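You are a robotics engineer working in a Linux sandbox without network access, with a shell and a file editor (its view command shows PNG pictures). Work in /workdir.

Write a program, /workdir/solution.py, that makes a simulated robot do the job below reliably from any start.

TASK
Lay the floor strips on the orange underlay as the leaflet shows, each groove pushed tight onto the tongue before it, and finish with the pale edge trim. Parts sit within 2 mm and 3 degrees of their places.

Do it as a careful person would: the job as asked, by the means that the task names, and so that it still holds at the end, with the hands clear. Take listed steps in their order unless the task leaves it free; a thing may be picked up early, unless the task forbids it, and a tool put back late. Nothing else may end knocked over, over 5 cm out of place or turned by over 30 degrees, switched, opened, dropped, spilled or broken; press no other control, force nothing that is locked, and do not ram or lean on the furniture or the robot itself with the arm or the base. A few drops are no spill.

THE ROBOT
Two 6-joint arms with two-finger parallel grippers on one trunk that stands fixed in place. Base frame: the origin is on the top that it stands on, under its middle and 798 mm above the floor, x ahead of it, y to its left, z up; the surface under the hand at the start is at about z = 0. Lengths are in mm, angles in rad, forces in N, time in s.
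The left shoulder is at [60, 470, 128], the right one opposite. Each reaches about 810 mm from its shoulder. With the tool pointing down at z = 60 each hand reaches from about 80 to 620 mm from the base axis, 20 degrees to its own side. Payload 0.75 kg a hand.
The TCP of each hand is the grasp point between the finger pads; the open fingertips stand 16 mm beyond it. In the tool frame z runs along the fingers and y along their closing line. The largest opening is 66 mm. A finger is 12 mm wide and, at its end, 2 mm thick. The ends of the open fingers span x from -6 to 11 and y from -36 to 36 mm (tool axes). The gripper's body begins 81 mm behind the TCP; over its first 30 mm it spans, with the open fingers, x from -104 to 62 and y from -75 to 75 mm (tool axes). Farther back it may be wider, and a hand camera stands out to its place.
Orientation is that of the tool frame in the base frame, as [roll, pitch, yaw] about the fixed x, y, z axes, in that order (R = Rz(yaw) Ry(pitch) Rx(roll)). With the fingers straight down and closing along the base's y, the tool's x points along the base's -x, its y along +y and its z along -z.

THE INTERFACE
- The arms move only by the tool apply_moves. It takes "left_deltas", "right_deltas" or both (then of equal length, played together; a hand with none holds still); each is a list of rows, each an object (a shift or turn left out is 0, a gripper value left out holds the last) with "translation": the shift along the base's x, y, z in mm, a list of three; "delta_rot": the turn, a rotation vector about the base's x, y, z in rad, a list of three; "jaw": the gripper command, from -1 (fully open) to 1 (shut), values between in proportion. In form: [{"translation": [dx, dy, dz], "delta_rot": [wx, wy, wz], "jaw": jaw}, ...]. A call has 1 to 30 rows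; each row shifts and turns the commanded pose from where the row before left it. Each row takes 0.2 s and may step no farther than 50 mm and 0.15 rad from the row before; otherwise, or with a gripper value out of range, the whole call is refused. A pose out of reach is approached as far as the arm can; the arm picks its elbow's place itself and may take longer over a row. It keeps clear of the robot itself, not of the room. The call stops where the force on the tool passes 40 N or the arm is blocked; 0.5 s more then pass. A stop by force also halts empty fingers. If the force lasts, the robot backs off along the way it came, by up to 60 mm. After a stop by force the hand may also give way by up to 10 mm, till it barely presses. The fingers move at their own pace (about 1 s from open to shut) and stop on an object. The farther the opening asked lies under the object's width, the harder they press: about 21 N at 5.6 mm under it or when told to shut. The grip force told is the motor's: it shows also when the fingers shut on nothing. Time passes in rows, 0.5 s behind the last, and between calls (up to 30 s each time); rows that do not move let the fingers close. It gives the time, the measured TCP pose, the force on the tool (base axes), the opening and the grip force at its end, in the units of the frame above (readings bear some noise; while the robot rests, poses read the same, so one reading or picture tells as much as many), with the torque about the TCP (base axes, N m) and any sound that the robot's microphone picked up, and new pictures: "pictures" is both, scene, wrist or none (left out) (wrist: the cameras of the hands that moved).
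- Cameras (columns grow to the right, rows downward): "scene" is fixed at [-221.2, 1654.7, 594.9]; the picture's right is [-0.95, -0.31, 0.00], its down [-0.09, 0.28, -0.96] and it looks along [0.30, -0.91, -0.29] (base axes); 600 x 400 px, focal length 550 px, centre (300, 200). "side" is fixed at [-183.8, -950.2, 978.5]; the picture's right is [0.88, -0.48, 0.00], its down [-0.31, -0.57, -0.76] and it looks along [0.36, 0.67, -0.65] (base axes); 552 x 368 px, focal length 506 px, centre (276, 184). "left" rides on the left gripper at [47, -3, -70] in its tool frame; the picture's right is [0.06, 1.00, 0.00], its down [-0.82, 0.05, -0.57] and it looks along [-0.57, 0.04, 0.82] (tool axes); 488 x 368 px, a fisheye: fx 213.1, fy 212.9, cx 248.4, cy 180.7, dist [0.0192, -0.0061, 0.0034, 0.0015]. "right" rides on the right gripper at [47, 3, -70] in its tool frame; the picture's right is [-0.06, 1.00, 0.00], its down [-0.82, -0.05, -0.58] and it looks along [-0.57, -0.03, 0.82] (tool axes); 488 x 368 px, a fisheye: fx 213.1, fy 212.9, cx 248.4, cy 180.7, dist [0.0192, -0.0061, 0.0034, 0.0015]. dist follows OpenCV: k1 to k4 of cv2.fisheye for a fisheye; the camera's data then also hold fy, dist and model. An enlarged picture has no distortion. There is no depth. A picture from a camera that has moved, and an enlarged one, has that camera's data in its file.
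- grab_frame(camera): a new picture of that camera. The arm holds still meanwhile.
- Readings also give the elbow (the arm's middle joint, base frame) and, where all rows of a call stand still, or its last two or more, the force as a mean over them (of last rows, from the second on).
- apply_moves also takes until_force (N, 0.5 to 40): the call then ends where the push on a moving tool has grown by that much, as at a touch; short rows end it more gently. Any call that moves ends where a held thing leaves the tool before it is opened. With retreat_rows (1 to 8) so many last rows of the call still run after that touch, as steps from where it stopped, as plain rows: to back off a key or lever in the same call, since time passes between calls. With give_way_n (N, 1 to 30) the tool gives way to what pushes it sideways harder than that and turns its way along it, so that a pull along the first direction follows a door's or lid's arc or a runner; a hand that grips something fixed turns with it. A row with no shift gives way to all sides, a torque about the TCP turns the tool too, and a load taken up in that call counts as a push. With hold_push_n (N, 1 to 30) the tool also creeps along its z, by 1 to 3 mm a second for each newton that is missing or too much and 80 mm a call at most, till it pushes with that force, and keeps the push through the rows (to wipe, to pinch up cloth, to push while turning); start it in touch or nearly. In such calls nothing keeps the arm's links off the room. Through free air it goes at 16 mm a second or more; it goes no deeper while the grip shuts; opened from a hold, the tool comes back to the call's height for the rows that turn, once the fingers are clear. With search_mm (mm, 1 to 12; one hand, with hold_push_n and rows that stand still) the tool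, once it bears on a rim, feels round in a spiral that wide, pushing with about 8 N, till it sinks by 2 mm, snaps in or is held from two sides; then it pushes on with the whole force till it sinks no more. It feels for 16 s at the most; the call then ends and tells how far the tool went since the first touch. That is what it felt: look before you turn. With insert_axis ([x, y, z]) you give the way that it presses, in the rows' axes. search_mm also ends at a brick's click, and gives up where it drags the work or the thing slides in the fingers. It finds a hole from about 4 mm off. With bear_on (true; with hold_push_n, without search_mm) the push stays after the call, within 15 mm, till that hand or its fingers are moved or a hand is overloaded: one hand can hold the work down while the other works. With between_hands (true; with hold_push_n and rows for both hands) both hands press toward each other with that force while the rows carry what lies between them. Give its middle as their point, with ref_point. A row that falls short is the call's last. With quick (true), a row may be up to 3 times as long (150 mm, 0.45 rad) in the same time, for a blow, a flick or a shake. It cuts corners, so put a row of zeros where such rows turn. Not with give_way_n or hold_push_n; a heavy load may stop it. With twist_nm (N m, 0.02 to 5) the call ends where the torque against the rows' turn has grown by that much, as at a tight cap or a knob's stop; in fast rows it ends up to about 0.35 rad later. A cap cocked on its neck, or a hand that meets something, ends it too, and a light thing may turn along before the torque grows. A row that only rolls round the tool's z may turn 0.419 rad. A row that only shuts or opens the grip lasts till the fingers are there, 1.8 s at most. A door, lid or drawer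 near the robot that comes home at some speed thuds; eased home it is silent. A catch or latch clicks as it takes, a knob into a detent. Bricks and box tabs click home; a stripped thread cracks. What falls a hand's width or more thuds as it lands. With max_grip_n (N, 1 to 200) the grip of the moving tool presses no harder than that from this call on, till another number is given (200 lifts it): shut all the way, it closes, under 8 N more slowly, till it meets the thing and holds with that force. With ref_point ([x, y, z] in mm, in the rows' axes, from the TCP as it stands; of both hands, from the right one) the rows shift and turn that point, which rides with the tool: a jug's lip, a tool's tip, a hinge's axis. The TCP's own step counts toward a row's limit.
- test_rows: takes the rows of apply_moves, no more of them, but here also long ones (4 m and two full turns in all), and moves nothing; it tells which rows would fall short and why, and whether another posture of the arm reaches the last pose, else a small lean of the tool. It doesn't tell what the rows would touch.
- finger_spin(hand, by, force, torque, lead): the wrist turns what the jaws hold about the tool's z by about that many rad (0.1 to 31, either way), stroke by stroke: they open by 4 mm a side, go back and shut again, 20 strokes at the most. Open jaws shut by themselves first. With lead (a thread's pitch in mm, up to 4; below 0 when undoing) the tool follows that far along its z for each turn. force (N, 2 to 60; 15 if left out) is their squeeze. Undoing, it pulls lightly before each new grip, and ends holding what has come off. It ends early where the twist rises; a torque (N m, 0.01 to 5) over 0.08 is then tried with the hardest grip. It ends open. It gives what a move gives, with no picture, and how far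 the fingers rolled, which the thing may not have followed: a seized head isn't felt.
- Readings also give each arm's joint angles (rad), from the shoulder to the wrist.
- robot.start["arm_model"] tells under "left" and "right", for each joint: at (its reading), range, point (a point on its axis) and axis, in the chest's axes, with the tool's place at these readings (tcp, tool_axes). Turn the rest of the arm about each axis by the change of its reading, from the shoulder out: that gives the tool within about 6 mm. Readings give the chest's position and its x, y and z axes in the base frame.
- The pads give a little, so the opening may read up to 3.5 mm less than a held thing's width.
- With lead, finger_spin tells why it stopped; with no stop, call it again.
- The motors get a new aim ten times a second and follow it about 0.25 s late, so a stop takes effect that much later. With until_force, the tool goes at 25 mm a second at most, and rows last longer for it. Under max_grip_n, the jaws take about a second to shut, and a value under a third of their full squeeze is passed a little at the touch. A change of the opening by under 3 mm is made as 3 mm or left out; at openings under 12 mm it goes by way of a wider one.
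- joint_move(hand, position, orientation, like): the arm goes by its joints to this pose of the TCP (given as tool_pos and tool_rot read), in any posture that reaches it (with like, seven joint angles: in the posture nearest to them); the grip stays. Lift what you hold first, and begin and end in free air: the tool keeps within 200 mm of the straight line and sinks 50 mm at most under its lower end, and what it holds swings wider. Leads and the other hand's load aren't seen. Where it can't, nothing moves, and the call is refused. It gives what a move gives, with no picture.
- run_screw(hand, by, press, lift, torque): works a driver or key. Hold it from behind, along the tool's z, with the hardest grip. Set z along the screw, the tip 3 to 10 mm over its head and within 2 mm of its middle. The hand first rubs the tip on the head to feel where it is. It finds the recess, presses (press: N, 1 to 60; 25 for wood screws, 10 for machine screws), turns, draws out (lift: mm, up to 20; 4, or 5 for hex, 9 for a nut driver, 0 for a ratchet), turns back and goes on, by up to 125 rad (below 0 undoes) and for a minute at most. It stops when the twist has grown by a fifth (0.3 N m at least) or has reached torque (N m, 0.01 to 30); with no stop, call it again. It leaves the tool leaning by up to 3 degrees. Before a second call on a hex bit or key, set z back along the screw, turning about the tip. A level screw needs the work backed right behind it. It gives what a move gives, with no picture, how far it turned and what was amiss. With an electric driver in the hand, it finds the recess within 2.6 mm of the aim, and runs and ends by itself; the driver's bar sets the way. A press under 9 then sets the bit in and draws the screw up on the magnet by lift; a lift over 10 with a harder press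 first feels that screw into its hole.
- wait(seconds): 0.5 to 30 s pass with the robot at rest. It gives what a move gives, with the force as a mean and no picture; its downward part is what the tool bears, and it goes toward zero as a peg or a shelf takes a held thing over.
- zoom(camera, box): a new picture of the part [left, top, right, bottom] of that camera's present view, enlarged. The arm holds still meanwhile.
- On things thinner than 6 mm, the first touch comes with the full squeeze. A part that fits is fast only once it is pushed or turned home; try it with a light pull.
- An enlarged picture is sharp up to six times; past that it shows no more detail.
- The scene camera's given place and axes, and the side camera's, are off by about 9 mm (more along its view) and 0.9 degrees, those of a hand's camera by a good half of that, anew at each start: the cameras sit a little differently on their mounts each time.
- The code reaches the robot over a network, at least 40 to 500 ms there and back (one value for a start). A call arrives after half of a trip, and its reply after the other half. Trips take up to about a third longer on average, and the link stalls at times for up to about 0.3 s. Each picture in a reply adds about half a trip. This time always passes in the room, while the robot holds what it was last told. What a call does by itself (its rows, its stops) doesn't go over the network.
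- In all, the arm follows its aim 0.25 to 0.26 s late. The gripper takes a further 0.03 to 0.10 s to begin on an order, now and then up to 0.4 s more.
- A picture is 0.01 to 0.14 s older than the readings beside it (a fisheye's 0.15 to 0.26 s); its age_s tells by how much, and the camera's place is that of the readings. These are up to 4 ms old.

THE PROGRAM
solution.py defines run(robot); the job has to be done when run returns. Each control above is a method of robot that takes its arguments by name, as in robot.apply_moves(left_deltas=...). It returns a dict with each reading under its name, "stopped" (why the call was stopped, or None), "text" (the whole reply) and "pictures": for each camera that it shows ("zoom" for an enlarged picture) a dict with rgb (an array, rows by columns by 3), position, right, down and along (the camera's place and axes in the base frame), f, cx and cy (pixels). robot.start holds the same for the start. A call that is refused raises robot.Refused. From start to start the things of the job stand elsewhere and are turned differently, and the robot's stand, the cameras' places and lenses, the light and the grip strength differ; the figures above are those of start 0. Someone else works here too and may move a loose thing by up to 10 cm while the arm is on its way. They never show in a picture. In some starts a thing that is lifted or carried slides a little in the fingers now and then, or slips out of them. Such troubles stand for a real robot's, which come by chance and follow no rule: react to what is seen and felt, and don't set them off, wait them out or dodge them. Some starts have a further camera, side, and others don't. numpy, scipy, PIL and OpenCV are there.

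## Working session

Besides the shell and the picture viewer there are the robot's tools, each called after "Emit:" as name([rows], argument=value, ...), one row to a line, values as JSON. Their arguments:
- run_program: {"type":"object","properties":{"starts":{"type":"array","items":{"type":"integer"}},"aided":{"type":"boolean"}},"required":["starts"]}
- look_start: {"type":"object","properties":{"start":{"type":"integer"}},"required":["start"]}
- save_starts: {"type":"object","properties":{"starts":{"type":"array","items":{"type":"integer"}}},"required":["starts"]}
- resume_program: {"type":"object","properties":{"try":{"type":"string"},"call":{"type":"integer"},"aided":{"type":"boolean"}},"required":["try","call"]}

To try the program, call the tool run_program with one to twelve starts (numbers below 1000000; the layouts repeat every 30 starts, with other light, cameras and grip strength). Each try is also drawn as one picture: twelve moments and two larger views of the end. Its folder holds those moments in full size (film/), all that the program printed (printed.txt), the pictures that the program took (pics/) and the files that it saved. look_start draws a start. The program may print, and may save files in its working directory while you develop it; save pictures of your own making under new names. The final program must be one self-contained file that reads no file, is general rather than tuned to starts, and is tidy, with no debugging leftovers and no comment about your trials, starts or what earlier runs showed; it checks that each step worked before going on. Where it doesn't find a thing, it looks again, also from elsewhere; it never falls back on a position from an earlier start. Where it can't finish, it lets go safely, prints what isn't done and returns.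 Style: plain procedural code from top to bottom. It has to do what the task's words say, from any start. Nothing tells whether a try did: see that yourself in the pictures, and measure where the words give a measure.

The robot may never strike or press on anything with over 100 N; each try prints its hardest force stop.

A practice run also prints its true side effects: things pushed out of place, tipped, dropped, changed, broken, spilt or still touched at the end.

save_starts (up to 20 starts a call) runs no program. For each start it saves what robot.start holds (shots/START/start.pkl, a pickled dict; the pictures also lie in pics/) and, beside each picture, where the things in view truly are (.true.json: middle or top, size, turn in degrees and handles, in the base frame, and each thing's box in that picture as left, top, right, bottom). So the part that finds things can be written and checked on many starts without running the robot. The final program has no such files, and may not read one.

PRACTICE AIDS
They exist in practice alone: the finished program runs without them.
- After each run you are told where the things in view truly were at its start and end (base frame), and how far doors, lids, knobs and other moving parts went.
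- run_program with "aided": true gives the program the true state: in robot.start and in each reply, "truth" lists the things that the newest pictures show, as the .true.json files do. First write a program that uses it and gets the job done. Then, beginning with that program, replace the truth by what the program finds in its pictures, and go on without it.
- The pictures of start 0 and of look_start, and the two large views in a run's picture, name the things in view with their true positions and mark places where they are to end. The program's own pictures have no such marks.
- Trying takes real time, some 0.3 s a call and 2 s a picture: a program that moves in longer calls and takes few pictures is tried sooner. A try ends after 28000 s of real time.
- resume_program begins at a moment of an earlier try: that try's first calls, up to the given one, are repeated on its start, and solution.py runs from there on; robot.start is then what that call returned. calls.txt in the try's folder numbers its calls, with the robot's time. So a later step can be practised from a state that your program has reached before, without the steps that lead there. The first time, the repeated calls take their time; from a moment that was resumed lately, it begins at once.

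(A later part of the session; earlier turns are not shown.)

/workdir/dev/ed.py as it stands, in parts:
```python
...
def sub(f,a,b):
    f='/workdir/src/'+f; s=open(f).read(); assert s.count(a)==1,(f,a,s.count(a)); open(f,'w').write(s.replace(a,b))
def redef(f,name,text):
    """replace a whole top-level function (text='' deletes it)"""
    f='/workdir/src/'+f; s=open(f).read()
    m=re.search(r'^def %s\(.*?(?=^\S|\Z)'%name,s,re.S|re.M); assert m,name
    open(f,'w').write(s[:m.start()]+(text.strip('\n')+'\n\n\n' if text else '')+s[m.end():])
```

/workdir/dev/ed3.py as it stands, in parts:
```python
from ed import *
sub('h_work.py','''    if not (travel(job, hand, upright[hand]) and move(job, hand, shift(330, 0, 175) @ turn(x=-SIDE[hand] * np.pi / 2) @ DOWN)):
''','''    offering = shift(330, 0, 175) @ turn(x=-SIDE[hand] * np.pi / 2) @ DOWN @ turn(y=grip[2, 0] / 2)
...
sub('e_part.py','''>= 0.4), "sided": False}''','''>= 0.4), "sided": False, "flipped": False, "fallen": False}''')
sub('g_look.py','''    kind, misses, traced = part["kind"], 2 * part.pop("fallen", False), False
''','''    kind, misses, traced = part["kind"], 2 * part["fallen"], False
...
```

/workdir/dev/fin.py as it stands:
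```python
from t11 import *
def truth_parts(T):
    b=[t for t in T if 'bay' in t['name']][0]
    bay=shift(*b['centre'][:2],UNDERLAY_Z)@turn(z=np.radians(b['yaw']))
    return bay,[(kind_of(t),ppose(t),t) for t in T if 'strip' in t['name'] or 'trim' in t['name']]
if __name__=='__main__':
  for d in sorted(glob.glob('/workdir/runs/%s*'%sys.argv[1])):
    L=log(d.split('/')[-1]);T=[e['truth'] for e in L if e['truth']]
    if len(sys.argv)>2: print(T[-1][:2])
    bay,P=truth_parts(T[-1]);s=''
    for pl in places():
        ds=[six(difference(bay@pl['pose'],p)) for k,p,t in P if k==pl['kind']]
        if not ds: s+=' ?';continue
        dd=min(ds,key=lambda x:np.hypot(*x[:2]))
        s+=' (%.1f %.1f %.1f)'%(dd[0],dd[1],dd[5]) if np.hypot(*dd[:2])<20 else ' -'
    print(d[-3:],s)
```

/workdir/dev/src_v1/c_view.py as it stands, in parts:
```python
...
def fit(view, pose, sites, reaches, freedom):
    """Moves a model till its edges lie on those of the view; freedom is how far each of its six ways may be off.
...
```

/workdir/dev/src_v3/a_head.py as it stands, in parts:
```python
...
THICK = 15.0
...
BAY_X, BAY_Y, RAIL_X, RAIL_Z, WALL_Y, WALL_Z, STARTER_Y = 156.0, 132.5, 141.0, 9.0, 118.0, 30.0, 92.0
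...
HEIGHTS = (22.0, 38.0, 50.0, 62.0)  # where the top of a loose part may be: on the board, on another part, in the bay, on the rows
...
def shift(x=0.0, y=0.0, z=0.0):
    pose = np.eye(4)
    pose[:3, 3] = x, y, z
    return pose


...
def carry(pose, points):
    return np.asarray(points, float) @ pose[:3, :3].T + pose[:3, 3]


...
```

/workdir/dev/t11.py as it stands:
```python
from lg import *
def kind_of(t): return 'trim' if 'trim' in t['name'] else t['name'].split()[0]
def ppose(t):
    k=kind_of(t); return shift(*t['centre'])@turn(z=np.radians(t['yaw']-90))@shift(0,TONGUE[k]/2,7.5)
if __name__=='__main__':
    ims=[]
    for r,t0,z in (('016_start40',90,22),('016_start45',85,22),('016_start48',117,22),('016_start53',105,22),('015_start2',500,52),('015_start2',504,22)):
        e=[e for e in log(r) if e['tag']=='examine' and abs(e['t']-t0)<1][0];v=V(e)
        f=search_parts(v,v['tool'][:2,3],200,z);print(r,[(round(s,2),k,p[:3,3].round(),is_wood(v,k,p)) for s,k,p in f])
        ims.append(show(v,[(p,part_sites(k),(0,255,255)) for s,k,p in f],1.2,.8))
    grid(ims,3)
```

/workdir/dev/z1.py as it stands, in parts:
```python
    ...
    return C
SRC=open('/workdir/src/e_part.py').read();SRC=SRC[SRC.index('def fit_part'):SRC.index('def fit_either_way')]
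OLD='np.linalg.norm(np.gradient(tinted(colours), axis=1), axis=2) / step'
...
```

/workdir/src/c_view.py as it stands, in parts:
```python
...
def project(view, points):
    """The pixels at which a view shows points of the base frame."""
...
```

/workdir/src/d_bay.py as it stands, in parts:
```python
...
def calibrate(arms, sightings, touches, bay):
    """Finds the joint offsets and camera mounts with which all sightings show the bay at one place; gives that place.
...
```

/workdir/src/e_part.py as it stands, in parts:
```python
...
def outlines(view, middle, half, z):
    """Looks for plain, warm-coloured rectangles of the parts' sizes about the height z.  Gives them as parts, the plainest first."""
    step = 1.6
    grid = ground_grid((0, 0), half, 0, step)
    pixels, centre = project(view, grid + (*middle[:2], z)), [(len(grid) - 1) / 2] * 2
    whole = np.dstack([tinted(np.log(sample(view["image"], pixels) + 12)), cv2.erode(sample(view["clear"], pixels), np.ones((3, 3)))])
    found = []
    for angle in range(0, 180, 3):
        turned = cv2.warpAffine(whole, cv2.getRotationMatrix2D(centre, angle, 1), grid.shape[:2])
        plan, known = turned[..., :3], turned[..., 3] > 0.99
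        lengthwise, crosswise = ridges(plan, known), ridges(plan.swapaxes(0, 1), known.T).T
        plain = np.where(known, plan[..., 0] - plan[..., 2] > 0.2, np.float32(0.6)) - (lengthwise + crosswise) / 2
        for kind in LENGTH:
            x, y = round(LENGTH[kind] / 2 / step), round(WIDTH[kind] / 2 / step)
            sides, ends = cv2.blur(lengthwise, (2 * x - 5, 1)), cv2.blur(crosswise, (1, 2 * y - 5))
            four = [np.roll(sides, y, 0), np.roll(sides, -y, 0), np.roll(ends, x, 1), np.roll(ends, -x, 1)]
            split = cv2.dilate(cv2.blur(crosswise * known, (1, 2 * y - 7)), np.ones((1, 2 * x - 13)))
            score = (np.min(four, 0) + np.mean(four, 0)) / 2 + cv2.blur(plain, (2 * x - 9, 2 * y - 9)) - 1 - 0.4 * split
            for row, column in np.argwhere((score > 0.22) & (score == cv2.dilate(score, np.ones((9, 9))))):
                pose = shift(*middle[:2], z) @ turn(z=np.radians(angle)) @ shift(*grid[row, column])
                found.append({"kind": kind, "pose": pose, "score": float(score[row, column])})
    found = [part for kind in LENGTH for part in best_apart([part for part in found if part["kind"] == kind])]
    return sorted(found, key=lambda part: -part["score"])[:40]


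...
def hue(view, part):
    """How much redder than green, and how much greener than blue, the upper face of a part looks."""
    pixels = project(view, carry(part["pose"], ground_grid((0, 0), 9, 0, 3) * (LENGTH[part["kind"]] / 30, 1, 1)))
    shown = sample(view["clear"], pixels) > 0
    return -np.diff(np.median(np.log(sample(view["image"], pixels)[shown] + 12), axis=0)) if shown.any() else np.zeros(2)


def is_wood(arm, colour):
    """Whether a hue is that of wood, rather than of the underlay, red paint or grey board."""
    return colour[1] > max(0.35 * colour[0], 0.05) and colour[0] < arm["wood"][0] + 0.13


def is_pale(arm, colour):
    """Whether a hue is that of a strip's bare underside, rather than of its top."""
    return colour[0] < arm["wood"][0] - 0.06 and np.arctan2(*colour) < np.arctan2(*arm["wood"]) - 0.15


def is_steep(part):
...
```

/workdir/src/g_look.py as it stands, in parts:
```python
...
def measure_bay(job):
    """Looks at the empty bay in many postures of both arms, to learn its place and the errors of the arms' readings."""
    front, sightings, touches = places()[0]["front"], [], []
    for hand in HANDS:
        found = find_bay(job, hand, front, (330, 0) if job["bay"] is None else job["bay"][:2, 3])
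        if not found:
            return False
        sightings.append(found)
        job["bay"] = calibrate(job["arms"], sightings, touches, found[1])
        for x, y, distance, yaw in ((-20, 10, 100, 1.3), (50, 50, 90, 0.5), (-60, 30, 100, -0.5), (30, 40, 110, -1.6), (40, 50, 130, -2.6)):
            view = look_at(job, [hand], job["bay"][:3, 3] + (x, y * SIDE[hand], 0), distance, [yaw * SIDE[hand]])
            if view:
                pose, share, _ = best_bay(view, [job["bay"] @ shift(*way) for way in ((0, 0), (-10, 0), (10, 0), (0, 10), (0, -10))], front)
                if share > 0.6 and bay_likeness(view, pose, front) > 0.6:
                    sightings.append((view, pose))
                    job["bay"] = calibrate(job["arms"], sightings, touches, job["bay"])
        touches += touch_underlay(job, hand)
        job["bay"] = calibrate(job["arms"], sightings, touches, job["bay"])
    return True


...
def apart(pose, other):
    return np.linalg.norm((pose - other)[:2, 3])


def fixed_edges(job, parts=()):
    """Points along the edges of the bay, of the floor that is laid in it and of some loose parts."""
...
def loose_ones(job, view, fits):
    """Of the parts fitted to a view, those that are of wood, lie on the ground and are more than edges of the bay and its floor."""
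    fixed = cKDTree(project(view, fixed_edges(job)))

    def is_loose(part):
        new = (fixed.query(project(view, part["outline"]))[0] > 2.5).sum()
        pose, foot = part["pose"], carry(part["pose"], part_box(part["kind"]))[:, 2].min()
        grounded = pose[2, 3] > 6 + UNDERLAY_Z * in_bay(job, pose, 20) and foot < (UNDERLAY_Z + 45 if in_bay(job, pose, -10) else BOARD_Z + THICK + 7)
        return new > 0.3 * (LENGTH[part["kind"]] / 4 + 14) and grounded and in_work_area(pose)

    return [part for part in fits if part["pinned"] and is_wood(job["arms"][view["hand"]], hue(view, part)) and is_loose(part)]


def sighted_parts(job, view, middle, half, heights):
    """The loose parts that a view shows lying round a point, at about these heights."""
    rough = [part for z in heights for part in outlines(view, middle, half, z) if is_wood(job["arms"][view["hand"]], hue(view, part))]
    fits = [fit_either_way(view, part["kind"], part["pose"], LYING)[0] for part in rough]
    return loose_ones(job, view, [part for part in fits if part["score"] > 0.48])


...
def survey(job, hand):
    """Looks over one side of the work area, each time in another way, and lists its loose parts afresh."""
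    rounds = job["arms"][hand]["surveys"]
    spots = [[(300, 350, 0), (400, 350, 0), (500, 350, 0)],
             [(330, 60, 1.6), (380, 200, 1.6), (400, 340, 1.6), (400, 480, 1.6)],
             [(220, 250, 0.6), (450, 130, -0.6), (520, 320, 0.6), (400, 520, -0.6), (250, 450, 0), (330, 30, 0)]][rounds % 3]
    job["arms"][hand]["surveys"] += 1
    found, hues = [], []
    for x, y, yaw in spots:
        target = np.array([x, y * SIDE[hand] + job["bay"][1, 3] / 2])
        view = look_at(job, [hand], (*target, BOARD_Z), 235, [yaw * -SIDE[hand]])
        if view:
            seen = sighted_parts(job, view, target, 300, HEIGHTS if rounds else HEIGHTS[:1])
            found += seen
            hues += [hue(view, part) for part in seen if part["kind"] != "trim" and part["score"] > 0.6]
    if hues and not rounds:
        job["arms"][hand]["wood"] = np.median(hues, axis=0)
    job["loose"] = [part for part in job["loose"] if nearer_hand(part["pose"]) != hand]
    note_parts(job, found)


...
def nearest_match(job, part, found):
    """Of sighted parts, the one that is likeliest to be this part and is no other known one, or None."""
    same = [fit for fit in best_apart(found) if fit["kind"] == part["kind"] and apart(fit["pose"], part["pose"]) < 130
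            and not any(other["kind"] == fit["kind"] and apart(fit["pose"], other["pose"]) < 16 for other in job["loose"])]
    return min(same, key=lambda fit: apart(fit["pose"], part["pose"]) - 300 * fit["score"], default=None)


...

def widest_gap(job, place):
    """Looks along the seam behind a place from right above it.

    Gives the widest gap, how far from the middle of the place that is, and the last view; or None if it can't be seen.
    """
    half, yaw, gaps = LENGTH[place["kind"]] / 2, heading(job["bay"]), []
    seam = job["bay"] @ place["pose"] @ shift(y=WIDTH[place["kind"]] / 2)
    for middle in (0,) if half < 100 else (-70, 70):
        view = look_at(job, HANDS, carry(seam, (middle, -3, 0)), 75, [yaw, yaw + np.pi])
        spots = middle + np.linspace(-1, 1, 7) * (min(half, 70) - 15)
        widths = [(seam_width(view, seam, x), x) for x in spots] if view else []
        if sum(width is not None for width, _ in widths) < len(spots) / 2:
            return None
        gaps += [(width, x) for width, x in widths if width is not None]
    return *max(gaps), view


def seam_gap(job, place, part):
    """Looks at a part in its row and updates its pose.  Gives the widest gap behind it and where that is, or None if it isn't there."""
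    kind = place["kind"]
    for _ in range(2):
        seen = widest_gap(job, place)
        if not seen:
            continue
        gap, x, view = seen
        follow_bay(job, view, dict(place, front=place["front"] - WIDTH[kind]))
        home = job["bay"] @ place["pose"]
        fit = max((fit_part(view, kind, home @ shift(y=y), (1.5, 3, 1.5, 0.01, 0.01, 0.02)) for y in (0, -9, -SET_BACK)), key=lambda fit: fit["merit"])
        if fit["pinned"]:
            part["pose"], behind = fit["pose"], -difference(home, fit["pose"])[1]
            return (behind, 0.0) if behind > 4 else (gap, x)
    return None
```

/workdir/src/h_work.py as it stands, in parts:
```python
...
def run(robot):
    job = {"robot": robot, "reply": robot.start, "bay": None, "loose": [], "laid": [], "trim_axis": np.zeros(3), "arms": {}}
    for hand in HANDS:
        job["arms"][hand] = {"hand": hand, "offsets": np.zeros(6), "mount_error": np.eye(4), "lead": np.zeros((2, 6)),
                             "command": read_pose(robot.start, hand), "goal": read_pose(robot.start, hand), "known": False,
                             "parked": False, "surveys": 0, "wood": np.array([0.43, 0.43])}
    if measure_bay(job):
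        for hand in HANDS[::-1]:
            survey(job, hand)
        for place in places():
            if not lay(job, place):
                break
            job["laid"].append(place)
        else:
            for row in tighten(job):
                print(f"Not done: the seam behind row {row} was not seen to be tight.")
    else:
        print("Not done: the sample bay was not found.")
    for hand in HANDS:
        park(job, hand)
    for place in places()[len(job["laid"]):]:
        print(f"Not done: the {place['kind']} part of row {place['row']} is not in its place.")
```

```bash
cd /workdir/dev; cp -r ../src src_v4; cat > e1.py <<'E'
from ed import *
redef('e_part.py','is_wood','''
def is_wood(arm, colour):
    """Whether a hue is that of wood, rather than of the underlay, red paint or grey board."""
    return colour[1] > max(0.35 * colour[0], 0.18) and colour[0] < arm["wood"][0] + 0.15
''')
redef('e_part.py','is_pale','''
def is_pale(arm, colour):
    """Whether a hue is that of the trim or of a strip's bare underside, rather than of a strip's top."""
    return colour[0] < arm["wood"][0] - 0.06 and np.arctan2(*colour) < np.arctan2(*arm["wood"]) - 0.18
''')
sub('g_look.py','''    """Looks at the empty bay in many postures of both arms, to learn its place and the errors of the arms' readings."""
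''','''    """Looks at the empty bay in many postures of both arms; tells whether it was found.

    This gives the bay's place, the errors of the arms' readings and, from the starter strip, how wood looks to each camera.
    """
''')
sub('g_look.py','''        job["bay"] = calibrate(job["arms"], sightings, touches, job["bay"])
    return True
''','''        job["bay"] = calibrate(job["arms"], sightings, touches, job["bay"])
        hues = [hue(view, {"kind": "trim", "pose": pose @ shift(y=(STARTER_Y + WALL_Y) / 2, z=THICK)}) for view, pose in sightings if view["hand"] == hand]
        job["arms"][hand]["wood"] = np.median([colour for colour in hues if colour.any()] or [job["arms"][hand]["wood"]], axis=0)
    return True
''')
sub('g_look.py','''    found, hues = [], []
''','''    found = []
''')
sub('g_look.py','''            seen = sighted_parts(job, view, target, 300, HEIGHTS if rounds else HEIGHTS[:1])
            found += seen
            hues += [hue(view, part) for part in seen if part["kind"] != "trim" and part["score"] > 0.6]
    if hues and not rounds:
        job["arms"][hand]["wood"] = np.median(hues, axis=0)
''','''            found += sighted_parts(job, view, target, 300, HEIGHTS if rounds else HEIGHTS[:1])
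''')
sub('g_look.py','''    fixed = cKDTree(project(view, fixed_edges(job)))

''','''    fixed, arm = cKDTree(project(view, fixed_edges(job))), job["arms"][view["hand"]]

    def is_coloured(part):
        return is_wood(arm, hue(view, part)) and (part["kind"] != "trim" or is_pale(arm, hue(view, part)))

''')
sub('g_look.py','''if part["pinned"] and is_wood(job["arms"][view["hand"]], hue(view, part)) and is_loose(part)]''','''if part["pinned"] and is_coloured(part) and is_loose(part)]''')
sub('g_look.py','''those that are of wood, lie''','''those that have the right colour, lie''')
sub('g_look.py','''other["kind"] == fit["kind"] and apart(fit["pose"], other["pose"]) < 16 for''','''other["kind"] == fit["kind"] and np.linalg.norm((fit["pose"] - other["pose"])[:3, 3]) < 16 for''')
sub('g_look.py','''def widest_gap(job, place):
    """Looks along the seam behind a place from right above it.
''','''def widest_gap(job, place, distance=75):
    """Looks along the seam behind a place from right above it.
''')
sub('g_look.py','''carry(seam, (middle, -3, 0)), 75, [yaw''','''carry(seam, (middle, -3, 0)), distance, [yaw''')
sub('g_look.py','''    for _ in range(2):
        seen = widest_gap(job, place)
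''','''    for distance in (75, 95, 60):
        seen = widest_gap(job, place, distance)
''')
sub('g_look.py','''        if fit["pinned"]:
            part["pose"], behind''','''        if fit["pinned"] or (fit["score"] > 0.3 and fit["merit"] > 8 and is_wood(job["arms"][view["hand"]], hue(view, fit))):
            part["pose"], behind''')
sub('h_work.py','np.array([0.43, 0.43])','np.array([0.41, 0.38])')
E
python3 e1.py; grep -n "def widest_gap" -A16 ../src/g_look.py; ./build.sh dev/hook_log.py; grep -n "is_pale" ../src/*
```

```text
272:def widest_gap(job, place, distance=75):
273-    """Looks along the seam behind a place from right above it.
274-
275-    Gives the widest gap, how far from the middle of the place that is, and the last view; or None if it can't be seen.
276-    """
277-    half, yaw, gaps = LENGTH[place["kind"]] / 2, heading(job["bay"]), []
278-    seam = job["bay"] @ place["pose"] @ shift(y=WIDTH[place["kind"]] / 2)
279-    for middle in (0,) if half < 100 else (-70, 70):
280-        view = look_at(job, HANDS, carry(seam, (middle, -3, 0)), distance, [yaw, yaw + np.pi])
281-        spots = middle + np.linspace(-1, 1, 7) * (min(half, 70) - 15)
282-        widths = [(seam_width(view, seam, x), x) for x in spots] if view else []
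283-        if sum(width is not None for width, _ in widths) < len(spots) / 2:
284-            return None
285-        gaps += [(width, x) for width, x in widths if width is not None]
286-    return *max(gaps), view
287-
288-
1678 solution.py
../src/e_part.py:132:def is_pale(arm, colour):
../src/g_look.py:125:        return is_wood(arm, hue(view, part)) and (part["kind"] != "trim" or is_pale(arm, hue(view, part)))
../src/g_look.py:232:    return bool(is_pale(job["arms"][view["hand"]], hue(view, part)))
```

Emit:
run_program(starts=[207,233,251,205,300,311,323,327,314,316,319,325], aided=true)

```text
start 207: the program ran to its end; ended at 860 s after 602 calls; force stops 0; side effects: none; picture: runs/025_start207/film.png
truly, at the start (base frame, mm): sample bay middle [306.0, -29.0, 36.0], turned 165.0 degrees; long floor strip middle [290.0, -243.0, 17.0], turned -92.0 degrees; long floor strip middle [290.0, -323.0, 17.0], turned -89.0 degrees; short floor strip middle [288.0, 289.0, 17.0], turned -116.0 degrees; long floor strip middle [267.0, -455.0, 17.0], turned 36.0 degrees; short floor strip middle [456.0, 352.0, 17.0], turned -108.0 degrees; long floor strip middle [460.0, -243.0, 17.0], turned -89.0 degrees; long floor strip middle [460.0, -323.0, 17.0], turned -92.0 degrees; short floor strip middle [393.0, 259.0, 17.0], turned 133.0 degrees; long floor strip middle [556.0, -432.0, 17.0], turned -179.0 degrees; short floor strip middle [351.0, 411.0, 14.0], turned -75.0 degrees; pale edge trim middle [365.0, 175.0, 17.0], turned -90.0 degrees; grey work board middle [495.0, -30.0, 5.0], turned -90.0 degrees; leaflet middle [684.0, -30.0, 142.0], turned -90.0 degrees
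truly, at the end (base frame, mm): sample bay middle [306.0, -29.0, 36.0], turned 165.0 degrees; long floor strip middle [325.0, 36.0, 40.0], turned -105.0 degrees; long floor strip middle [301.0, -51.0, 40.0], turned -105.0 degrees; short floor strip middle [223.0, 63.0, 40.0], turned -105.0 degrees; long floor strip middle [245.0, 10.0, 40.0], turned -105.0 degrees; short floor strip middle [402.0, -79.0, 40.0], turned -105.0 degrees; long floor strip middle [380.0, -26.0, 40.0], turned -105.0 degrees; long floor strip middle [357.0, -113.0, 40.0], turned -105.0 degrees; short floor strip middle [200.0, -24.0, 40.0], turned -105.0 degrees; long floor strip middle [221.0, -76.0, 40.0], turned -105.0 degrees; short floor strip middle [426.0, 8.0, 40.0], turned -105.0 degrees; pale edge trim middle [333.0, 68.0, 40.0], turned -105.0 degrees

start 233: the program ran to its end; ended at 1058 s after 643 calls; force stops 0; side effects: none; picture: runs/025_start233/film.png
truly, at the start (base frame, mm): sample bay middle [376.0, -21.0, 36.0], turned -171.0 degrees; long floor strip middle [290.0, -243.0, 17.0], turned -92.0 degrees; long floor strip middle [290.0, -323.0, 17.0], turned -89.0 degrees; short floor strip middle [295.0, 257.0, 17.0], turned -92.0 degrees; long floor strip middle [298.0, -455.0, 17.0], turned 73.0 degrees; short floor strip middle [309.0, 408.0, 15.0], turned -171.0 degrees; long floor strip middle [460.0, -243.0, 17.0], turned -89.0 degrees; long floor strip middle [460.0, -323.0, 17.0], turned -92.0 degrees; short floor strip middle [422.0, 303.0, 17.0], turned -180.0 degrees; long floor strip middle [531.0, -437.0, 17.0], turned 128.0 degrees; short floor strip middle [431.0, 429.0, 13.0], turned -154.0 degrees; pale edge trim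 middle [365.0, 175.0, 17.0], turned -90.0 degrees; grey work board middle [495.0, -30.0, 5.0], turned -90.0 degrees; leaflet middle [684.0, -30.0, 142.0], turned -90.0 degrees
truly, at the end (base frame, mm): sample bay middle [376.0, -21.0, 36.0], turned -171.0 degrees; long floor strip middle [303.0, -10.0, 40.0], turned -81.0 degrees; long floor strip middle [442.0, 12.0, 40.0], turned -81.0 degrees; short floor strip middle [470.0, 62.0, 40.0], turned -81.0 degrees; long floor strip middle [367.0, 46.0, 40.0], turned -81.0 degrees; short floor strip middle [276.0, -60.0, 40.0], turned -81.0 degrees; long floor strip middle [457.0, -76.0, 40.0], turned -81.0 degrees; long floor strip middle [379.0, -43.0, 40.0], turned -81.0 degrees; short floor strip middle [484.0, -26.0, 40.0], turned -81.0 degrees; long floor strip middle [318.0, -99.0, 40.0], turned -81.0 degrees; short floor strip middle [263.0, 29.0, 40.0], turned -81.0 degrees; pale edge trim middle [361.0, 79.0, 40.0], turned -81.0 degrees

start 251: the program ran to its end; ended at 763 s after 610 calls; force stops 0; side effects: none; picture: runs/025_start251/film.png
truly, at the start (base frame, mm): sample bay middle [291.0, -37.0, 36.0], turned 4.0 degrees; long floor strip middle [290.0, -243.0, 17.0], turned -92.0 degrees; long floor strip middle [290.0, -323.0, 17.0], turned -89.0 degrees; short floor strip middle [295.0, 282.0, 17.0], turned -92.0 degrees; long floor strip middle [335.0, -462.0, 16.0], turned -162.0 degrees; short floor strip middle [435.0, 423.0, 13.0], turned -172.0 degrees; long floor strip middle [460.0, -243.0, 17.0], turned -89.0 degrees; long floor strip middle [460.0, -323.0, 17.0], turned -92.0 degrees; short floor strip middle [322.0, 414.0, 13.0], turned -101.0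 degrees; long floor strip middle [478.0, -419.0, 17.0], turned 99.0 degrees; short floor strip middle [468.0, 288.0, 17.0], turned 150.0 degrees; pale edge trim middle [365.0, 175.0, 17.0], turned -90.0 degrees; grey work board middle [495.0, -30.0, 5.0], turned -90.0 degrees; leaflet middle [684.0, -30.0, 142.0], turned -90.0 degrees
truly, at the end (base frame, mm): sample bay middle [291.0, -36.0, 36.0], turned 4.0 degrees; long floor strip middle [289.0, -14.0, 40.0], turned 94.0 degrees; long floor strip middle [222.0, -63.0, 40.0], turned 94.0 degrees; short floor strip middle [190.0, -111.0, 40.0], turned 94.0 degrees; long floor strip middle [295.0, -104.0, 40.0], turned 94.0 degrees; short floor strip middle [401.0, -96.0, 40.0], turned 94.0 degrees; long floor strip middle [216.0, 26.0, 40.0], turned 94.0 degrees; long floor strip middle [356.0, 36.0, 40.0], turned 94.0 degrees; short floor strip middle [393.0, -7.0, 40.0], turned 94.0 degrees; long floor strip middle [363.0, -54.0, 40.0], turned 94.0 degrees; short floor strip middle [184.0, -21.0, 40.0], turned 94.0 degrees; pale edge trim middle [298.0, -137.0, 40.0], turned 94.0 degrees

start 205: the program ran to its end; ended at 1046 s after 696 calls; force stops 0; side effects: none; picture: runs/025_start205/film.png
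truly, at the start (base frame, mm): sample bay middle [351.0, -30.0, 36.0], turned -90.0 degrees; long floor strip middle [290.0, -243.0, 17.0], turned -92.0 degrees; long floor strip middle [290.0, -323.0, 17.0], turned -89.0 degrees; short floor strip middle [504.0, 234.0, 17.0], turned -78.0 degrees; long floor strip middle [303.0, -430.0, 17.0], turned -63.0 degrees; short floor strip middle [322.0, 404.0, 16.0], turned 2.0 degrees; long floor strip middle [460.0, -243.0, 17.0], turned -89.0 degrees; long floor strip middle [460.0, -323.0, 17.0], turned -92.0 degrees; short floor strip middle [306.0, 280.0, 17.0], turned 145.0 degrees; long floor strip middle [499.0, -450.0, 17.0], turned 151.0 degrees; short floor strip middle [399.0, 377.0, 17.0], turned 88.0 degrees; pale edge trim middle [365.0, 175.0, 17.0], turned -90.0 degrees; grey work board middle [495.0, -30.0, 5.0], turned -90.0 degrees; leaflet middle [684.0, -30.0, 142.0], turned -90.0 degrees
truly, at the end (base frame, mm): sample bay middle [351.0, -29.0, 36.0], turned -90.0 degrees; long floor strip middle [329.0, -99.0, 40.0], turned 0.0 degrees; long floor strip middle [329.0, 41.0, 40.0], turned 0.0 degrees; short floor strip middle [374.0, -133.0, 40.0], turned 0.0 degrees; long floor strip middle [284.0, -29.0, 40.0], turned 0.0 degrees; short floor strip middle [284.0, -134.0, 40.0], turned 0.0 degrees; long floor strip middle [374.0, -28.0, 40.0], turned 0.0 degrees; long floor strip middle [419.0, -98.0, 40.0], turned 0.0 degrees; short floor strip middle [374.0, 77.0, 40.0], turned 0.0 degrees; long floor strip middle [419.0, 41.0, 40.0], turned 0.0 degrees; short floor strip middle [284.0, 76.0, 40.0], turned 0.0 degrees; pale edge trim middle [250.0, -30.0, 40.0], turned 0.0 degrees

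start 300: the program ran to its end; ended at 984 s after 622 calls; force stops 0; side effects: none; picture: runs/025_start300/film.png
truly, at the start (base frame, mm): sample bay middle [318.0, 24.0, 36.0], turned -82.0 degrees; long floor strip middle [290.0, -193.0, 17.0], turned -92.0 degrees; long floor strip middle [290.0, -273.0, 17.0], turned -89.0 degrees; short floor strip middle [298.0, 507.0, 8.0], turned 92.0 degrees; long floor strip middle [290.0, -353.0, 17.0], turned -89.0 degrees; short floor strip middle [304.0, 321.0, 17.0], turned 117.0 degrees; long floor strip middle [460.0, -193.0, 17.0], turned -89.0 degrees; long floor strip middle [460.0, -273.0, 17.0], turned -92.0 degrees; short floor strip middle [463.0, 335.0, 17.0], turned -3.0 degrees; long floor strip middle [457.0, -396.0, 17.0], turned 38.0 degrees; short floor strip middle [418.0, 433.0, 17.0], turned 87.0 degrees; pale edge trim middle [365.0, 225.0, 17.0], turned -90.0 degrees; grey work board middle [495.0, 20.0, 5.0], turned -90.0 degrees; leaflet middle [684.0, 20.0, 142.0], turned -90.0 degrees
truly, at the end (base frame, mm): sample bay middle [318.0, 25.0, 36.0], turned -82.0 degrees; long floor strip middle [286.0, 91.0, 40.0], turned 8.0 degrees; long floor strip middle [395.0, -34.0, 40.0], turned 8.0 degrees; short floor strip middle [267.0, -90.0, 40.0], turned 8.0 degrees; long floor strip middle [306.0, -48.0, 40.0], turned 8.0 degrees; short floor strip middle [325.0, 132.0, 40.0], turned 8.0 degrees; long floor strip middle [251.0, 16.0, 40.0], turned 8.0 degrees; long floor strip middle [340.0, 28.0, 40.0], turned 8.0 degrees; short floor strip middle [356.0, -77.0, 40.0], turned 8.0 degrees; long floor strip middle [375.0, 104.0, 40.0], turned 8.0 degrees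; short floor strip middle [236.0, 119.0, 40.0], turned 8.0 degrees; pale edge trim middle [218.0, 9.0, 40.0], turned 8.0 degrees

start 311: the program ran to its end; ended at 857 s after 615 calls; force stops 0; side effects: none; picture: runs/025_start311/film.png
truly, at the start (base frame, mm): sample bay middle [291.0, -37.0, 36.0], turned 4.0 degrees; long floor strip middle [290.0, -243.0, 17.0], turned -92.0 degrees; long floor strip middle [290.0, -323.0, 17.0], turned -89.0 degrees; short floor strip middle [295.0, 282.0, 17.0], turned -92.0 degrees; long floor strip middle [335.0, -462.0, 16.0], turned -162.0 degrees; short floor strip middle [435.0, 423.0, 13.0], turned -172.0 degrees; long floor strip middle [460.0, -243.0, 17.0], turned -89.0 degrees; long floor strip middle [460.0, -323.0, 17.0], turned -92.0 degrees; short floor strip middle [322.0, 414.0, 13.0], turned -101.0 degrees; long floor strip middle [478.0, -419.0, 17.0], turned 99.0 degrees; short floor strip middle [468.0, 288.0, 17.0], turned 150.0 degrees; pale edge trim middle [365.0, 175.0, 17.0], turned -90.0 degrees; grey work board middle [495.0, -30.0, 5.0], turned -90.0 degrees; leaflet middle [684.0, -30.0, 142.0], turned -90.0 degrees
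truly, at the end (base frame, mm): sample bay middle [291.0, -36.0, 36.0], turned 4.0 degrees; long floor strip middle [289.0, -14.0, 40.0], turned 94.0 degrees; long floor strip middle [363.0, -54.0, 40.0], turned 94.0 degrees; short floor strip middle [401.0, -96.0, 40.0], turned 94.0 degrees; long floor strip middle [295.0, -103.0, 40.0], turned 94.0 degrees; short floor strip middle [190.0, -110.0, 40.0], turned 94.0 degrees; long floor strip middle [216.0, 27.0, 40.0], turned 94.0 degrees; long floor strip middle [357.0, 36.0, 40.0], turned 94.0 degrees; short floor strip middle [185.0, -21.0, 40.0], turned 94.0 degrees; long floor strip middle [223.0, -63.0, 40.0], turned 94.0 degrees; short floor strip middle [395.0, -7.0, 40.0], turned 94.0 degrees; pale edge trim middle [298.0, -137.0, 40.0], turned 94.0 degrees

start 323: the program ran to its end; ended at 857 s after 602 calls; force stops 0; side effects: none; picture: runs/025_start323/film.png
truly, at the start (base frame, mm): sample bay middle [376.0, -21.0, 36.0], turned -171.0 degrees; long floor strip middle [290.0, -243.0, 17.0], turned -92.0 degrees; long floor strip middle [290.0, -323.0, 17.0], turned -89.0 degrees; short floor strip middle [295.0, 257.0, 17.0], turned -92.0 degrees; long floor strip middle [298.0, -455.0, 17.0], turned 73.0 degrees; short floor strip middle [309.0, 408.0, 15.0], turned -171.0 degrees; long floor strip middle [460.0, -243.0, 17.0], turned -89.0 degrees; long floor strip middle [460.0, -323.0, 17.0], turned -92.0 degrees; short floor strip middle [422.0, 303.0, 17.0], turned -180.0 degrees; long floor strip middle [531.0, -437.0, 17.0], turned 128.0 degrees; short floor strip middle [431.0, 429.0, 13.0], turned -154.0 degrees; pale edge trim middle [365.0, 175.0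, 17.0], turned -90.0 degrees; grey work board middle [495.0, -30.0, 5.0], turned -90.0 degrees; leaflet middle [684.0, -30.0, 142.0], turned -90.0 degrees
truly, at the end (base frame, mm): sample bay middle [376.0, -21.0, 36.0], turned -171.0 degrees; long floor strip middle [304.0, -10.0, 40.0], turned -81.0 degrees; long floor strip middle [381.0, -43.0, 40.0], turned -81.0 degrees; short floor strip middle [277.0, -60.0, 40.0], turned -81.0 degrees; long floor strip middle [367.0, 46.0, 40.0], turned -81.0 degrees; short floor strip middle [263.0, 29.0, 40.0], turned -81.0 degrees; long floor strip middle [442.0, 12.0, 40.0], turned -81.0 degrees; long floor strip middle [318.0, -99.0, 40.0], turned -81.0 degrees; short floor strip middle [484.0, -26.0, 40.0], turned -81.0 degrees; long floor strip middle [456.0, -77.0, 40.0], turned -81.0 degrees; short floor strip middle [470.0, 62.0, 40.0], turned -81.0 degrees; pale edge trim middle [360.0, 79.0, 40.0], turned -81.0 degrees

start 327: the program ran to its end; ended at 823 s after 641 calls; force stops 0; side effects: none; picture: runs/025_start327/film.png
truly, at the start (base frame, mm): sample bay middle [306.0, -29.0, 36.0], turned 165.0 degrees; long floor strip middle [290.0, -243.0, 17.0], turned -92.0 degrees; long floor strip middle [290.0, -323.0, 17.0], turned -89.0 degrees; short floor strip middle [288.0, 289.0, 17.0], turned -116.0 degrees; long floor strip middle [267.0, -455.0, 17.0], turned 36.0 degrees; short floor strip middle [456.0, 352.0, 17.0], turned -108.0 degrees; long floor strip middle [460.0, -243.0, 17.0], turned -89.0 degrees; long floor strip middle [460.0, -323.0, 17.0], turned -92.0 degrees; short floor strip middle [393.0, 259.0, 17.0], turned 133.0 degrees; long floor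 strip middle [556.0, -432.0, 17.0], turned -179.0 degrees; short floor strip middle [351.0, 411.0, 14.0], turned -75.0 degrees; pale edge trim middle [365.0, 175.0, 17.0], turned -90.0 degrees; grey work board middle [495.0, -30.0, 5.0], turned -90.0 degrees; leaflet middle [684.0, -30.0, 142.0], turned -90.0 degrees
truly, at the end (base frame, mm): sample bay middle [306.0, -29.0, 36.0], turned 165.0 degrees; long floor strip middle [325.0, 36.0, 40.0], turned -105.0 degrees; long floor strip middle [245.0, 11.0, 40.0], turned -105.0 degrees; short floor strip middle [426.0, 8.0, 40.0], turned -105.0 degrees; long floor strip middle [380.0, -26.0, 40.0], turned -105.0 degrees; short floor strip middle [402.0, -78.0, 40.0], turned -105.0 degrees; long floor strip middle [221.0, -76.0, 40.0], turned -105.0 degrees; long floor strip middle [301.0, -51.0, 40.0], turned -105.0 degrees; short floor strip middle [200.0, -24.0, 40.0], turned -105.0 degrees; long floor strip middle [357.0, -113.0, 40.0], turned -105.0 degrees; short floor strip middle [223.0, 63.0, 40.0], turned -105.0 degrees; pale edge trim middle [333.0, 69.0, 40.0], turned -105.0 degrees

start 314: the program ran to its end; ended at 808 s after 579 calls; force stops 0; side effects: none; picture: runs/025_start314/film.png
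truly, at the start (base frame, mm): sample bay middle [350.0, -30.0, 36.0], turned -90.0 degrees; long floor strip middle [290.0, -243.0, 17.0], turned -92.0 degrees; long floor strip middle [290.0, -323.0, 17.0], turned -89.0 degrees; short floor strip middle [335.0, 248.0, 17.0], turned -44.0 degrees; long floor strip middle [290.0, -403.0, 17.0], turned -89.0 degrees; short floor strip middle [313.0, 350.0, 17.0], turned 156.0 degrees; long floor strip middle [460.0, -243.0, 17.0], turned -89.0 degrees; long floor strip middle [460.0, -323.0, 17.0], turned -92.0 degrees; short floor strip middle [437.0, 253.0, 17.0], turned -15.0 degrees; long floor strip middle [459.0, -453.0, 17.0], turned 40.0 degrees; short floor strip middle [482.0, 435.0, 12.0], turned -46.0 degrees; pale edge trim middle [365.0, 175.0, 17.0], turned -90.0 degrees; grey work board middle [495.0, -30.0, 5.0], turned -90.0 degrees; leaflet middle [684.0, -30.0, 142.0], turned -90.0 degrees
truly, at the end (base frame, mm): sample bay middle [351.0, -30.0, 36.0], turned -90.0 degrees; long floor strip middle [329.0, -99.0, 40.0], turned 0.0 degrees; long floor strip middle [374.0, -29.0, 40.0], turned 0.0 degrees; short floor strip middle [284.0, 76.0, 40.0], turned 0.0 degrees; long floor strip middle [284.0, -29.0, 40.0], turned 0.0 degrees; short floor strip middle [374.0, 76.0, 40.0], turned 0.0 degrees; long floor strip middle [419.0, 41.0, 40.0], turned 0.0 degrees; long floor strip middle [329.0, 41.0, 40.0], turned 0.0 degrees; short floor strip middle [374.0, -135.0, 40.0], turned 0.0 degrees; long floor strip middle [419.0, -99.0, 40.0], turned 0.0 degrees; short floor strip middle [284.0, -135.0, 40.0], turned 0.0 degrees; pale edge trim middle [250.0, -30.0, 40.0], turned 0.0 degrees

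start 316: the program ran to its end; ended at 799 s after 594 calls; force stops 0; side effects: none; picture: runs/025_start316/film.png
truly, at the start (base frame, mm): sample bay middle [350.0, -30.0, 36.0], turned -90.0 degrees; long floor strip middle [290.0, -243.0, 17.0], turned -92.0 degrees; long floor strip middle [290.0, -323.0, 17.0], turned -89.0 degrees; short floor strip middle [502.0, 317.0, 17.0], turned 32.0 degrees; long floor strip middle [303.0, -472.0, 15.0], turned 59.0 degrees; short floor strip middle [295.0, 337.0, 17.0], turned -92.0 degrees; long floor strip middle [460.0, -243.0, 17.0], turned -89.0 degrees; long floor strip middle [460.0, -323.0, 17.0], turned -92.0 degrees; short floor strip middle [292.0, 460.0, 8.0], turned -56.0 degrees; long floor strip middle [458.0, -441.0, 17.0], turned -28.0 degrees; short floor strip middle [392.0, 400.0, 17.0], turned -21.0 degrees; pale edge trim middle [422.0, 218.0, 17.0], turned 88.0 degrees; grey work board middle [495.0, -30.0, 5.0], turned -90.0 degrees; leaflet middle [684.0, -30.0, 142.0], turned -90.0 degrees
truly, at the end (base frame, mm): sample bay middle [351.0, -29.0, 36.0], turned -90.0 degrees; long floor strip middle [329.0, 41.0, 40.0], turned 0.0 degrees; long floor strip middle [374.0, -28.0, 40.0], turned 0.0 degrees; short floor strip middle [374.0, 76.0, 40.0], turned 0.0 degrees; long floor strip middle [284.0, -29.0, 40.0], turned 0.0 degrees; short floor strip middle [373.0, -133.0, 40.0], turned 0.0 degrees; long floor strip middle [419.0, 41.0, 40.0], turned 0.0 degrees; long floor strip middle [418.0, -98.0, 40.0], turned 0.0 degrees; short floor strip middle [283.0, -135.0, 40.0], turned 0.0 degrees; long floor strip middle [328.0, -99.0, 40.0], turned 0.0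 degrees; short floor strip middle [284.0, 76.0, 40.0], turned 0.0 degrees; pale edge trim middle [250.0, -30.0, 40.0], turned 0.0 degrees

start 319: the program ran to its end; ended at 871 s after 609 calls; force stops 0; side effects: none; picture: runs/025_start319/film.png
truly, at the start (base frame, mm): sample bay middle [350.0, -80.0, 36.0], turned -90.0 degrees; long floor strip middle [290.0, -293.0, 17.0], turned -92.0 degrees; long floor strip middle [290.0, -373.0, 17.0], turned -89.0 degrees; short floor strip middle [309.0, 377.0, 10.0], turned 101.0 degrees; long floor strip middle [315.0, -482.0, 17.0], turned -65.0 degrees; short floor strip middle [369.0, 204.0, 17.0], turned 100.0 degrees; long floor strip middle [460.0, -293.0, 17.0], turned -89.0 degrees; long floor strip middle [460.0, -373.0, 17.0], turned -92.0 degrees; short floor strip middle [515.0, 241.0, 17.0], turned 75.0 degrees; long floor strip middle [445.0, -494.0, 17.0], turned -11.0 degrees; short floor strip middle [412.0, 433.0, 8.0], turned -94.0 degrees; pale edge trim middle [365.0, 125.0, 17.0], turned -90.0 degrees; grey work board middle [495.0, -80.0, 5.0], turned -90.0 degrees; leaflet middle [684.0, -80.0, 142.0], turned -90.0 degrees
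truly, at the end (base frame, mm): sample bay middle [351.0, -79.0, 36.0], turned -90.0 degrees; long floor strip middle [374.0, -78.0, 40.0], turned 0.0 degrees; long floor strip middle [328.0, -148.0, 40.0], turned 0.0 degrees; short floor strip middle [284.0, 26.0, 40.0], turned 0.0 degrees; long floor strip middle [284.0, -78.0, 40.0], turned 0.0 degrees; short floor strip middle [374.0, 26.0, 40.0], turned 0.0 degrees; long floor strip middle [419.0, -9.0, 40.0], turned 0.0 degrees; long floor strip middle [418.0, -148.0, 40.0], turned 0.0 degrees; short floor strip middle [373.0, -183.0, 40.0], turned 0.0 degrees; long floor strip middle [329.0, -9.0, 40.0], turned 0.0 degrees; short floor strip middle [283.0, -184.0, 40.0], turned 0.0 degrees; pale edge trim middle [250.0, -80.0, 40.0], turned 0.0 degrees; grey work board middle [495.0, -80.0, 5.0], turned -90.0 degrees

start 325: the program ran to its end; ended at 786 s after 591 calls; force stops 0; side effects: none; picture: runs/025_start325/film.png
truly, at the start (base frame, mm): sample bay middle [350.0, -30.0, 36.0], turned -90.0 degrees; long floor strip middle [290.0, -243.0, 17.0], turned -92.0 degrees; long floor strip middle [290.0, -323.0, 17.0], turned -89.0 degrees; short floor strip middle [505.0, 234.0, 17.0], turned -78.0 degrees; long floor strip middle [303.0, -430.0, 17.0], turned -63.0 degrees; short floor strip middle [322.0, 404.0, 16.0], turned 2.0 degrees; long floor strip middle [460.0, -243.0, 17.0], turned -89.0 degrees; long floor strip middle [460.0, -323.0, 17.0], turned -92.0 degrees; short floor strip middle [306.0, 279.0, 17.0], turned 145.0 degrees; long floor strip middle [499.0, -450.0, 17.0], turned 151.0 degrees; short floor strip middle [399.0, 376.0, 17.0], turned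 88.0 degrees; pale edge trim middle [365.0, 175.0, 17.0], turned -90.0 degrees; grey work board middle [495.0, -30.0, 5.0], turned -90.0 degrees; leaflet middle [684.0, -30.0, 142.0], turned -90.0 degrees
truly, at the end (base frame, mm): sample bay middle [351.0, -30.0, 36.0], turned -90.0 degrees; long floor strip middle [374.0, -29.0, 40.0], turned 0.0 degrees; long floor strip middle [328.0, -99.0, 40.0], turned 0.0 degrees; short floor strip middle [284.0, 76.0, 40.0], turned 0.0 degrees; long floor strip middle [284.0, -29.0, 40.0], turned 0.0 degrees; short floor strip middle [374.0, 76.0, 40.0], turned 0.0 degrees; long floor strip middle [418.0, -99.0, 40.0], turned 0.0 degrees; long floor strip middle [419.0, 41.0, 40.0], turned 0.0 degrees; short floor strip middle [373.0, -135.0, 40.0], turned 0.0 degrees; long floor strip middle [329.0, 41.0, 40.0], turned 0.0 degrees; short floor strip middle [283.0, -136.0, 40.0], turned 0.0 degrees; pale edge trim middle [250.0, -30.0, 40.0], turned 0.0 degrees
```

```bash
cd /workdir/dev; python3 -W ignore fin.py 025; cd ..; for d in runs/025_*; do echo == $d; cat $d/printed.txt; grep -E "EVENT|FOUND|LOST|turn_over|  drag|plan_drag|STOP|pick .*None|insert.*False|hover.*None|seam_gap.*None|look_back.*False" $d/out.txt | cut -c1-160; done
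```

```text
205  (0.0 1.0 0.0) (-1.0 1.0 0.0) (-1.0 1.0 0.0) (-1.0 1.0 0.0) (-1.0 1.0 0.0) (0.0 1.0 0.0) (0.0 1.0 0.0) (0.0 1.0 0.0) (-0.0 1.0 0.0) (0.0 1.0 0.0) (1.0 1.0 0.0)
207  (-1.0 0.9 0.0) (-0.1 0.4 0.0) (-0.7 1.4 0.0) (-0.9 0.5 0.0) (-1.3 0.6 0.0) (-0.7 0.9 0.0) (-1.0 1.1 0.0) (-1.3 1.2 0.0) (-1.5 0.3 0.0) (-1.0 0.6 0.0) (-1.0 1.3 0.0)
233  (-1.4 -0.0 -0.0) (-0.5 1.0 -0.0) (-0.9 -0.2 -0.0) (0.5 0.2 -0.0) (-0.1 0.9 -0.0) (-0.3 0.7 -0.0) (0.4 0.7 -0.0) (-0.8 0.7 -0.0) (-1.6 0.4 -0.0) (-1.2 0.9 -0.0) (-0.8 0.9 -0.0)
251  (-0.5 0.1 -0.0) (-0.1 0.3 -0.0) (-0.7 0.4 -0.0) (-0.5 0.1 -0.0) (-1.2 -0.2 -0.0) (-0.7 0.9 -0.0) (0.6 0.0 -0.0) (-1.0 0.2 -0.0) (-0.8 -0.1 -0.0) (0.5 0.5 -0.0) (-0.1 0.8 -0.0)
300  (-0.3 0.4 0.0) (-0.9 1.0 0.0) (0.0 -0.2 0.0) (0.1 0.2 0.0) (1.3 1.4 0.0) (0.2 0.5 0.0) (0.6 1.0 0.0) (0.5 -0.1 0.0) (-0.4 0.4 0.0) (1.8 1.5 0.0) (1.9 0.7 0.0)
311  (-0.4 1.1 -0.0) (0.9 0.2 -0.0) (0.3 0.4 -0.0) (-0.5 0.1 -0.0) (0.8 -0.3 -0.0) (0.3 0.8 -0.0) (0.6 0.0 -0.0) (-0.9 1.2 -0.0) (-0.7 0.9 -0.0) (0.5 0.5 -0.0) (-0.1 0.8 -0.0)
314  (-1.0 1.0 0.0) (-1.0 1.0 0.0) (-1.0 1.0 0.0) (-1.0 1.0 0.0) (0.0 1.0 0.0) (-1.0 1.0 0.0) (-1.0 1.0 0.0) (-1.0 1.0 0.0) (-1.0 1.0 0.0) (0.0 1.0 0.0) (-0.0 1.0 0.0)
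316  (0.0 1.0 0.0) (-1.0 0.0 0.0) (0.0 1.0 0.0) (-1.0 1.0 0.0) (-1.0 0.0 0.0) (0.0 1.0 0.0) (0.0 0.0 0.0) (0.0 1.0 0.0) (-0.0 1.0 0.0) (1.0 0.0 0.0) (1.0 1.0 0.0)
319  (0.0 1.0 0.0) (-1.0 0.0 0.0) (0.0 1.0 0.0) (-1.0 1.0 0.0) (-1.0 0.0 0.0) (0.0 1.0 0.0) (-1.0 0.0 0.0) (0.0 1.0 0.0) (-1.0 1.0 0.0) (0.0 0.0 0.0) (1.0 1.0 0.0)
323  (-0.3 0.8 -0.0) (-0.5 1.0 -0.0) (-0.9 -0.2 -0.0) (-1.5 0.5 -0.0) (-1.1 1.0 -0.0) (-0.3 0.7 -0.0) (-0.6 0.9 -0.0) (-0.8 0.7 -0.0) (-1.6 0.4 -0.0) (-1.2 0.9 -0.0) (0.2 0.7 -0.0)
325  (-1.0 1.0 0.0) (-1.0 0.0 0.0) (-1.0 1.0 0.0) (-1.0 1.0 0.0) (0.0 0.0 0.0) (-1.0 1.0 0.0) (-1.0 0.0 0.0) (-1.0 1.0 0.0) (-1.0 1.0 0.0) (1.0 0.0 0.0) (-0.0 1.0 0.0)
327  (-1.0 0.9 0.0) (-0.1 0.4 0.0) (-0.4 0.5 0.0) (-0.9 0.5 0.0) (-1.3 0.6 0.0) (-0.7 0.9 0.0) (-0.7 0.2 0.0) (-1.3 1.2 0.0) (-1.5 0.3 0.0) (-1.0 0.6 0.0) (-0.7 0.4 0.0)
== runs/025_start205
t391  pick left {short [403.9 379.2 25.3 y-2] s1.00} [-0.0 -2.5 2.0 y180] -> None #254 v45 cpu0
t423    STOP stopped in row 5 (left hand): the held thing left the tool; the commanded pose is now the measured one [] [510.3 237.8 97.5 y12] op 0.0
t423    hover left {short [105.0 24.5 15.0 y0]} [-1.8 -2.5 2.7 y180] [-40.0 -90.0 15.0 y0] -> None #272 v49 cpu0
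t450    FOUND [510.3 230.9  14.3] tilt 3  awk 0 | true [505.0, 234.0, 17.0] y-170 tilt 0
t767   insert right {long [0.0 -65.5 15.0 y0]} [-1.6 -1.0 2.4 y-179] -> False #501 v87 cpu0
t770   insert right {long [0.0 -65.5 15.0 y0]} [-1.8 -1.1 2.4 y-179] -> False #503 v88 cpu0
t774   insert right {long [0.0 -65.5 15.0 y0]} [-1.9 -1.1 2.5 y-179] -> False #505 v89 cpu0
t863   insert left {short [105.0 -65.5 15.0 y0]} [-1.0 -2.5 0.9 y0] -> False #570 v99 cpu0
t865   insert left {short [105.0 -65.5 15.0 y0]} [-1.5 -2.5 0.5 y-0] -> False #572 v100 cpu0
t866   insert left {short [105.0 -65.5 15.0 y0]} [-0.9 -2.9 0.6 y-0] -> False #574 v101 cpu0
== runs/025_start207
t528    FOUND [365.6 409.2  13.8] tilt 13  awk 0 | true [351.0, 411.0, 14.0] y-165 tilt 14
t759   insert left {trim [0.0 -102.0 15.0 y0]} [-0.8 -1.4 0.2 y-180] -> False #525 v87 cpu0
t762   insert left {trim [0.0 -102.0 15.0 y0]} [1.1 0.1 -0.5 y-180] -> False #527 v88 cpu0
t764   insert left {trim [0.0 -102.0 15.0 y0]} [1.8 -0.0 -0.8 y-179] -> False #529 v89 cpu0
== runs/025_start233
t307  look_back right {short [488.0 -17.4 47.0 y-171] s1.00} -> False #191 v37 cpu0
t749    FOUND [438.6 425.1  14.2] tilt 8  awk 0 | true [431.0, 429.0, 13.0] y-244 tilt 8
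t947    LOST [366.6 198.7  39.4] tilt 0  awk 0 | true [365.0, 175.0, 17.0] y-180 tilt 0
== runs/025_start251
t588    FOUND [428.5 425.8  13.5] tilt 9  awk 0 | true [435.0, 423.0, 13.0] y-262 tilt 9
== runs/025_start300
t263  pick left {short [456.8 333.1 23.6 y-94] s1.00} [-0.0 -2.5 2.0 y180] -> None #157 v32 cpu0
t441    LOST [456.8 333.   16.1] tilt 0  awk 5 | true [409.0, 355.0, 17.0] y-88 tilt 0
== runs/025_start311
t217    FOUND [315.5 414.1  14.6] tilt 11  awk 0 | true [322.0, 414.0, 13.0] y-191 tilt 13
t396  pick right {long [290.6 -323.6 24.8 y-178] s1.00} [-0.0 -2.5 2.0 y180] -> None #275 v52 cpu0
== runs/025_start314
== runs/025_start316
== runs/025_start319
== runs/025_start323
t704    FOUND [319.  405.4  18.1] tilt 12  awk 0 | true [309.0, 408.0, 15.0] y-261 tilt 12
== runs/025_start325
t236    FOUND [331.9 405.8  16.9] tilt 11  awk 0 | true [322.0, 404.0, 16.0] y-88 tilt 14
== runs/025_start327
t174   insert right {long [70.0 69.5 15.0 y0]} [-4.0 -3.5 -2.3 y-180] -> False #125 v27 cpu0
t186   insert right {long [70.0 69.5 15.0 y0]} [2.3 -3.5 -0.6 y-179] -> False #139 v28 cpu0
t198   insert right {long [70.0 69.5 15.0 y0]} [2.9 -4.7 -3.9 y180] -> False #153 v29 cpu0
t227  pick right {long [318.4 0.6 47.0 y-15] s1.00} [-0.0 -2.5 2.0 y180] -> None #166 v32 cpu0
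t693    FOUND [364.3 409.1  14. ] tilt 13  awk 0 | true [351.0, 411.0, 14.0] y-165 tilt 14
```

```bash
cd /workdir; sed -n '/^t15[0-9].* plan/,/^t2[5-9][0-9] lay/p' runs/025_start327/out.txt | grep -v "\. fit" | cut -c1-170 | head -100
```

```text
(no output)
```

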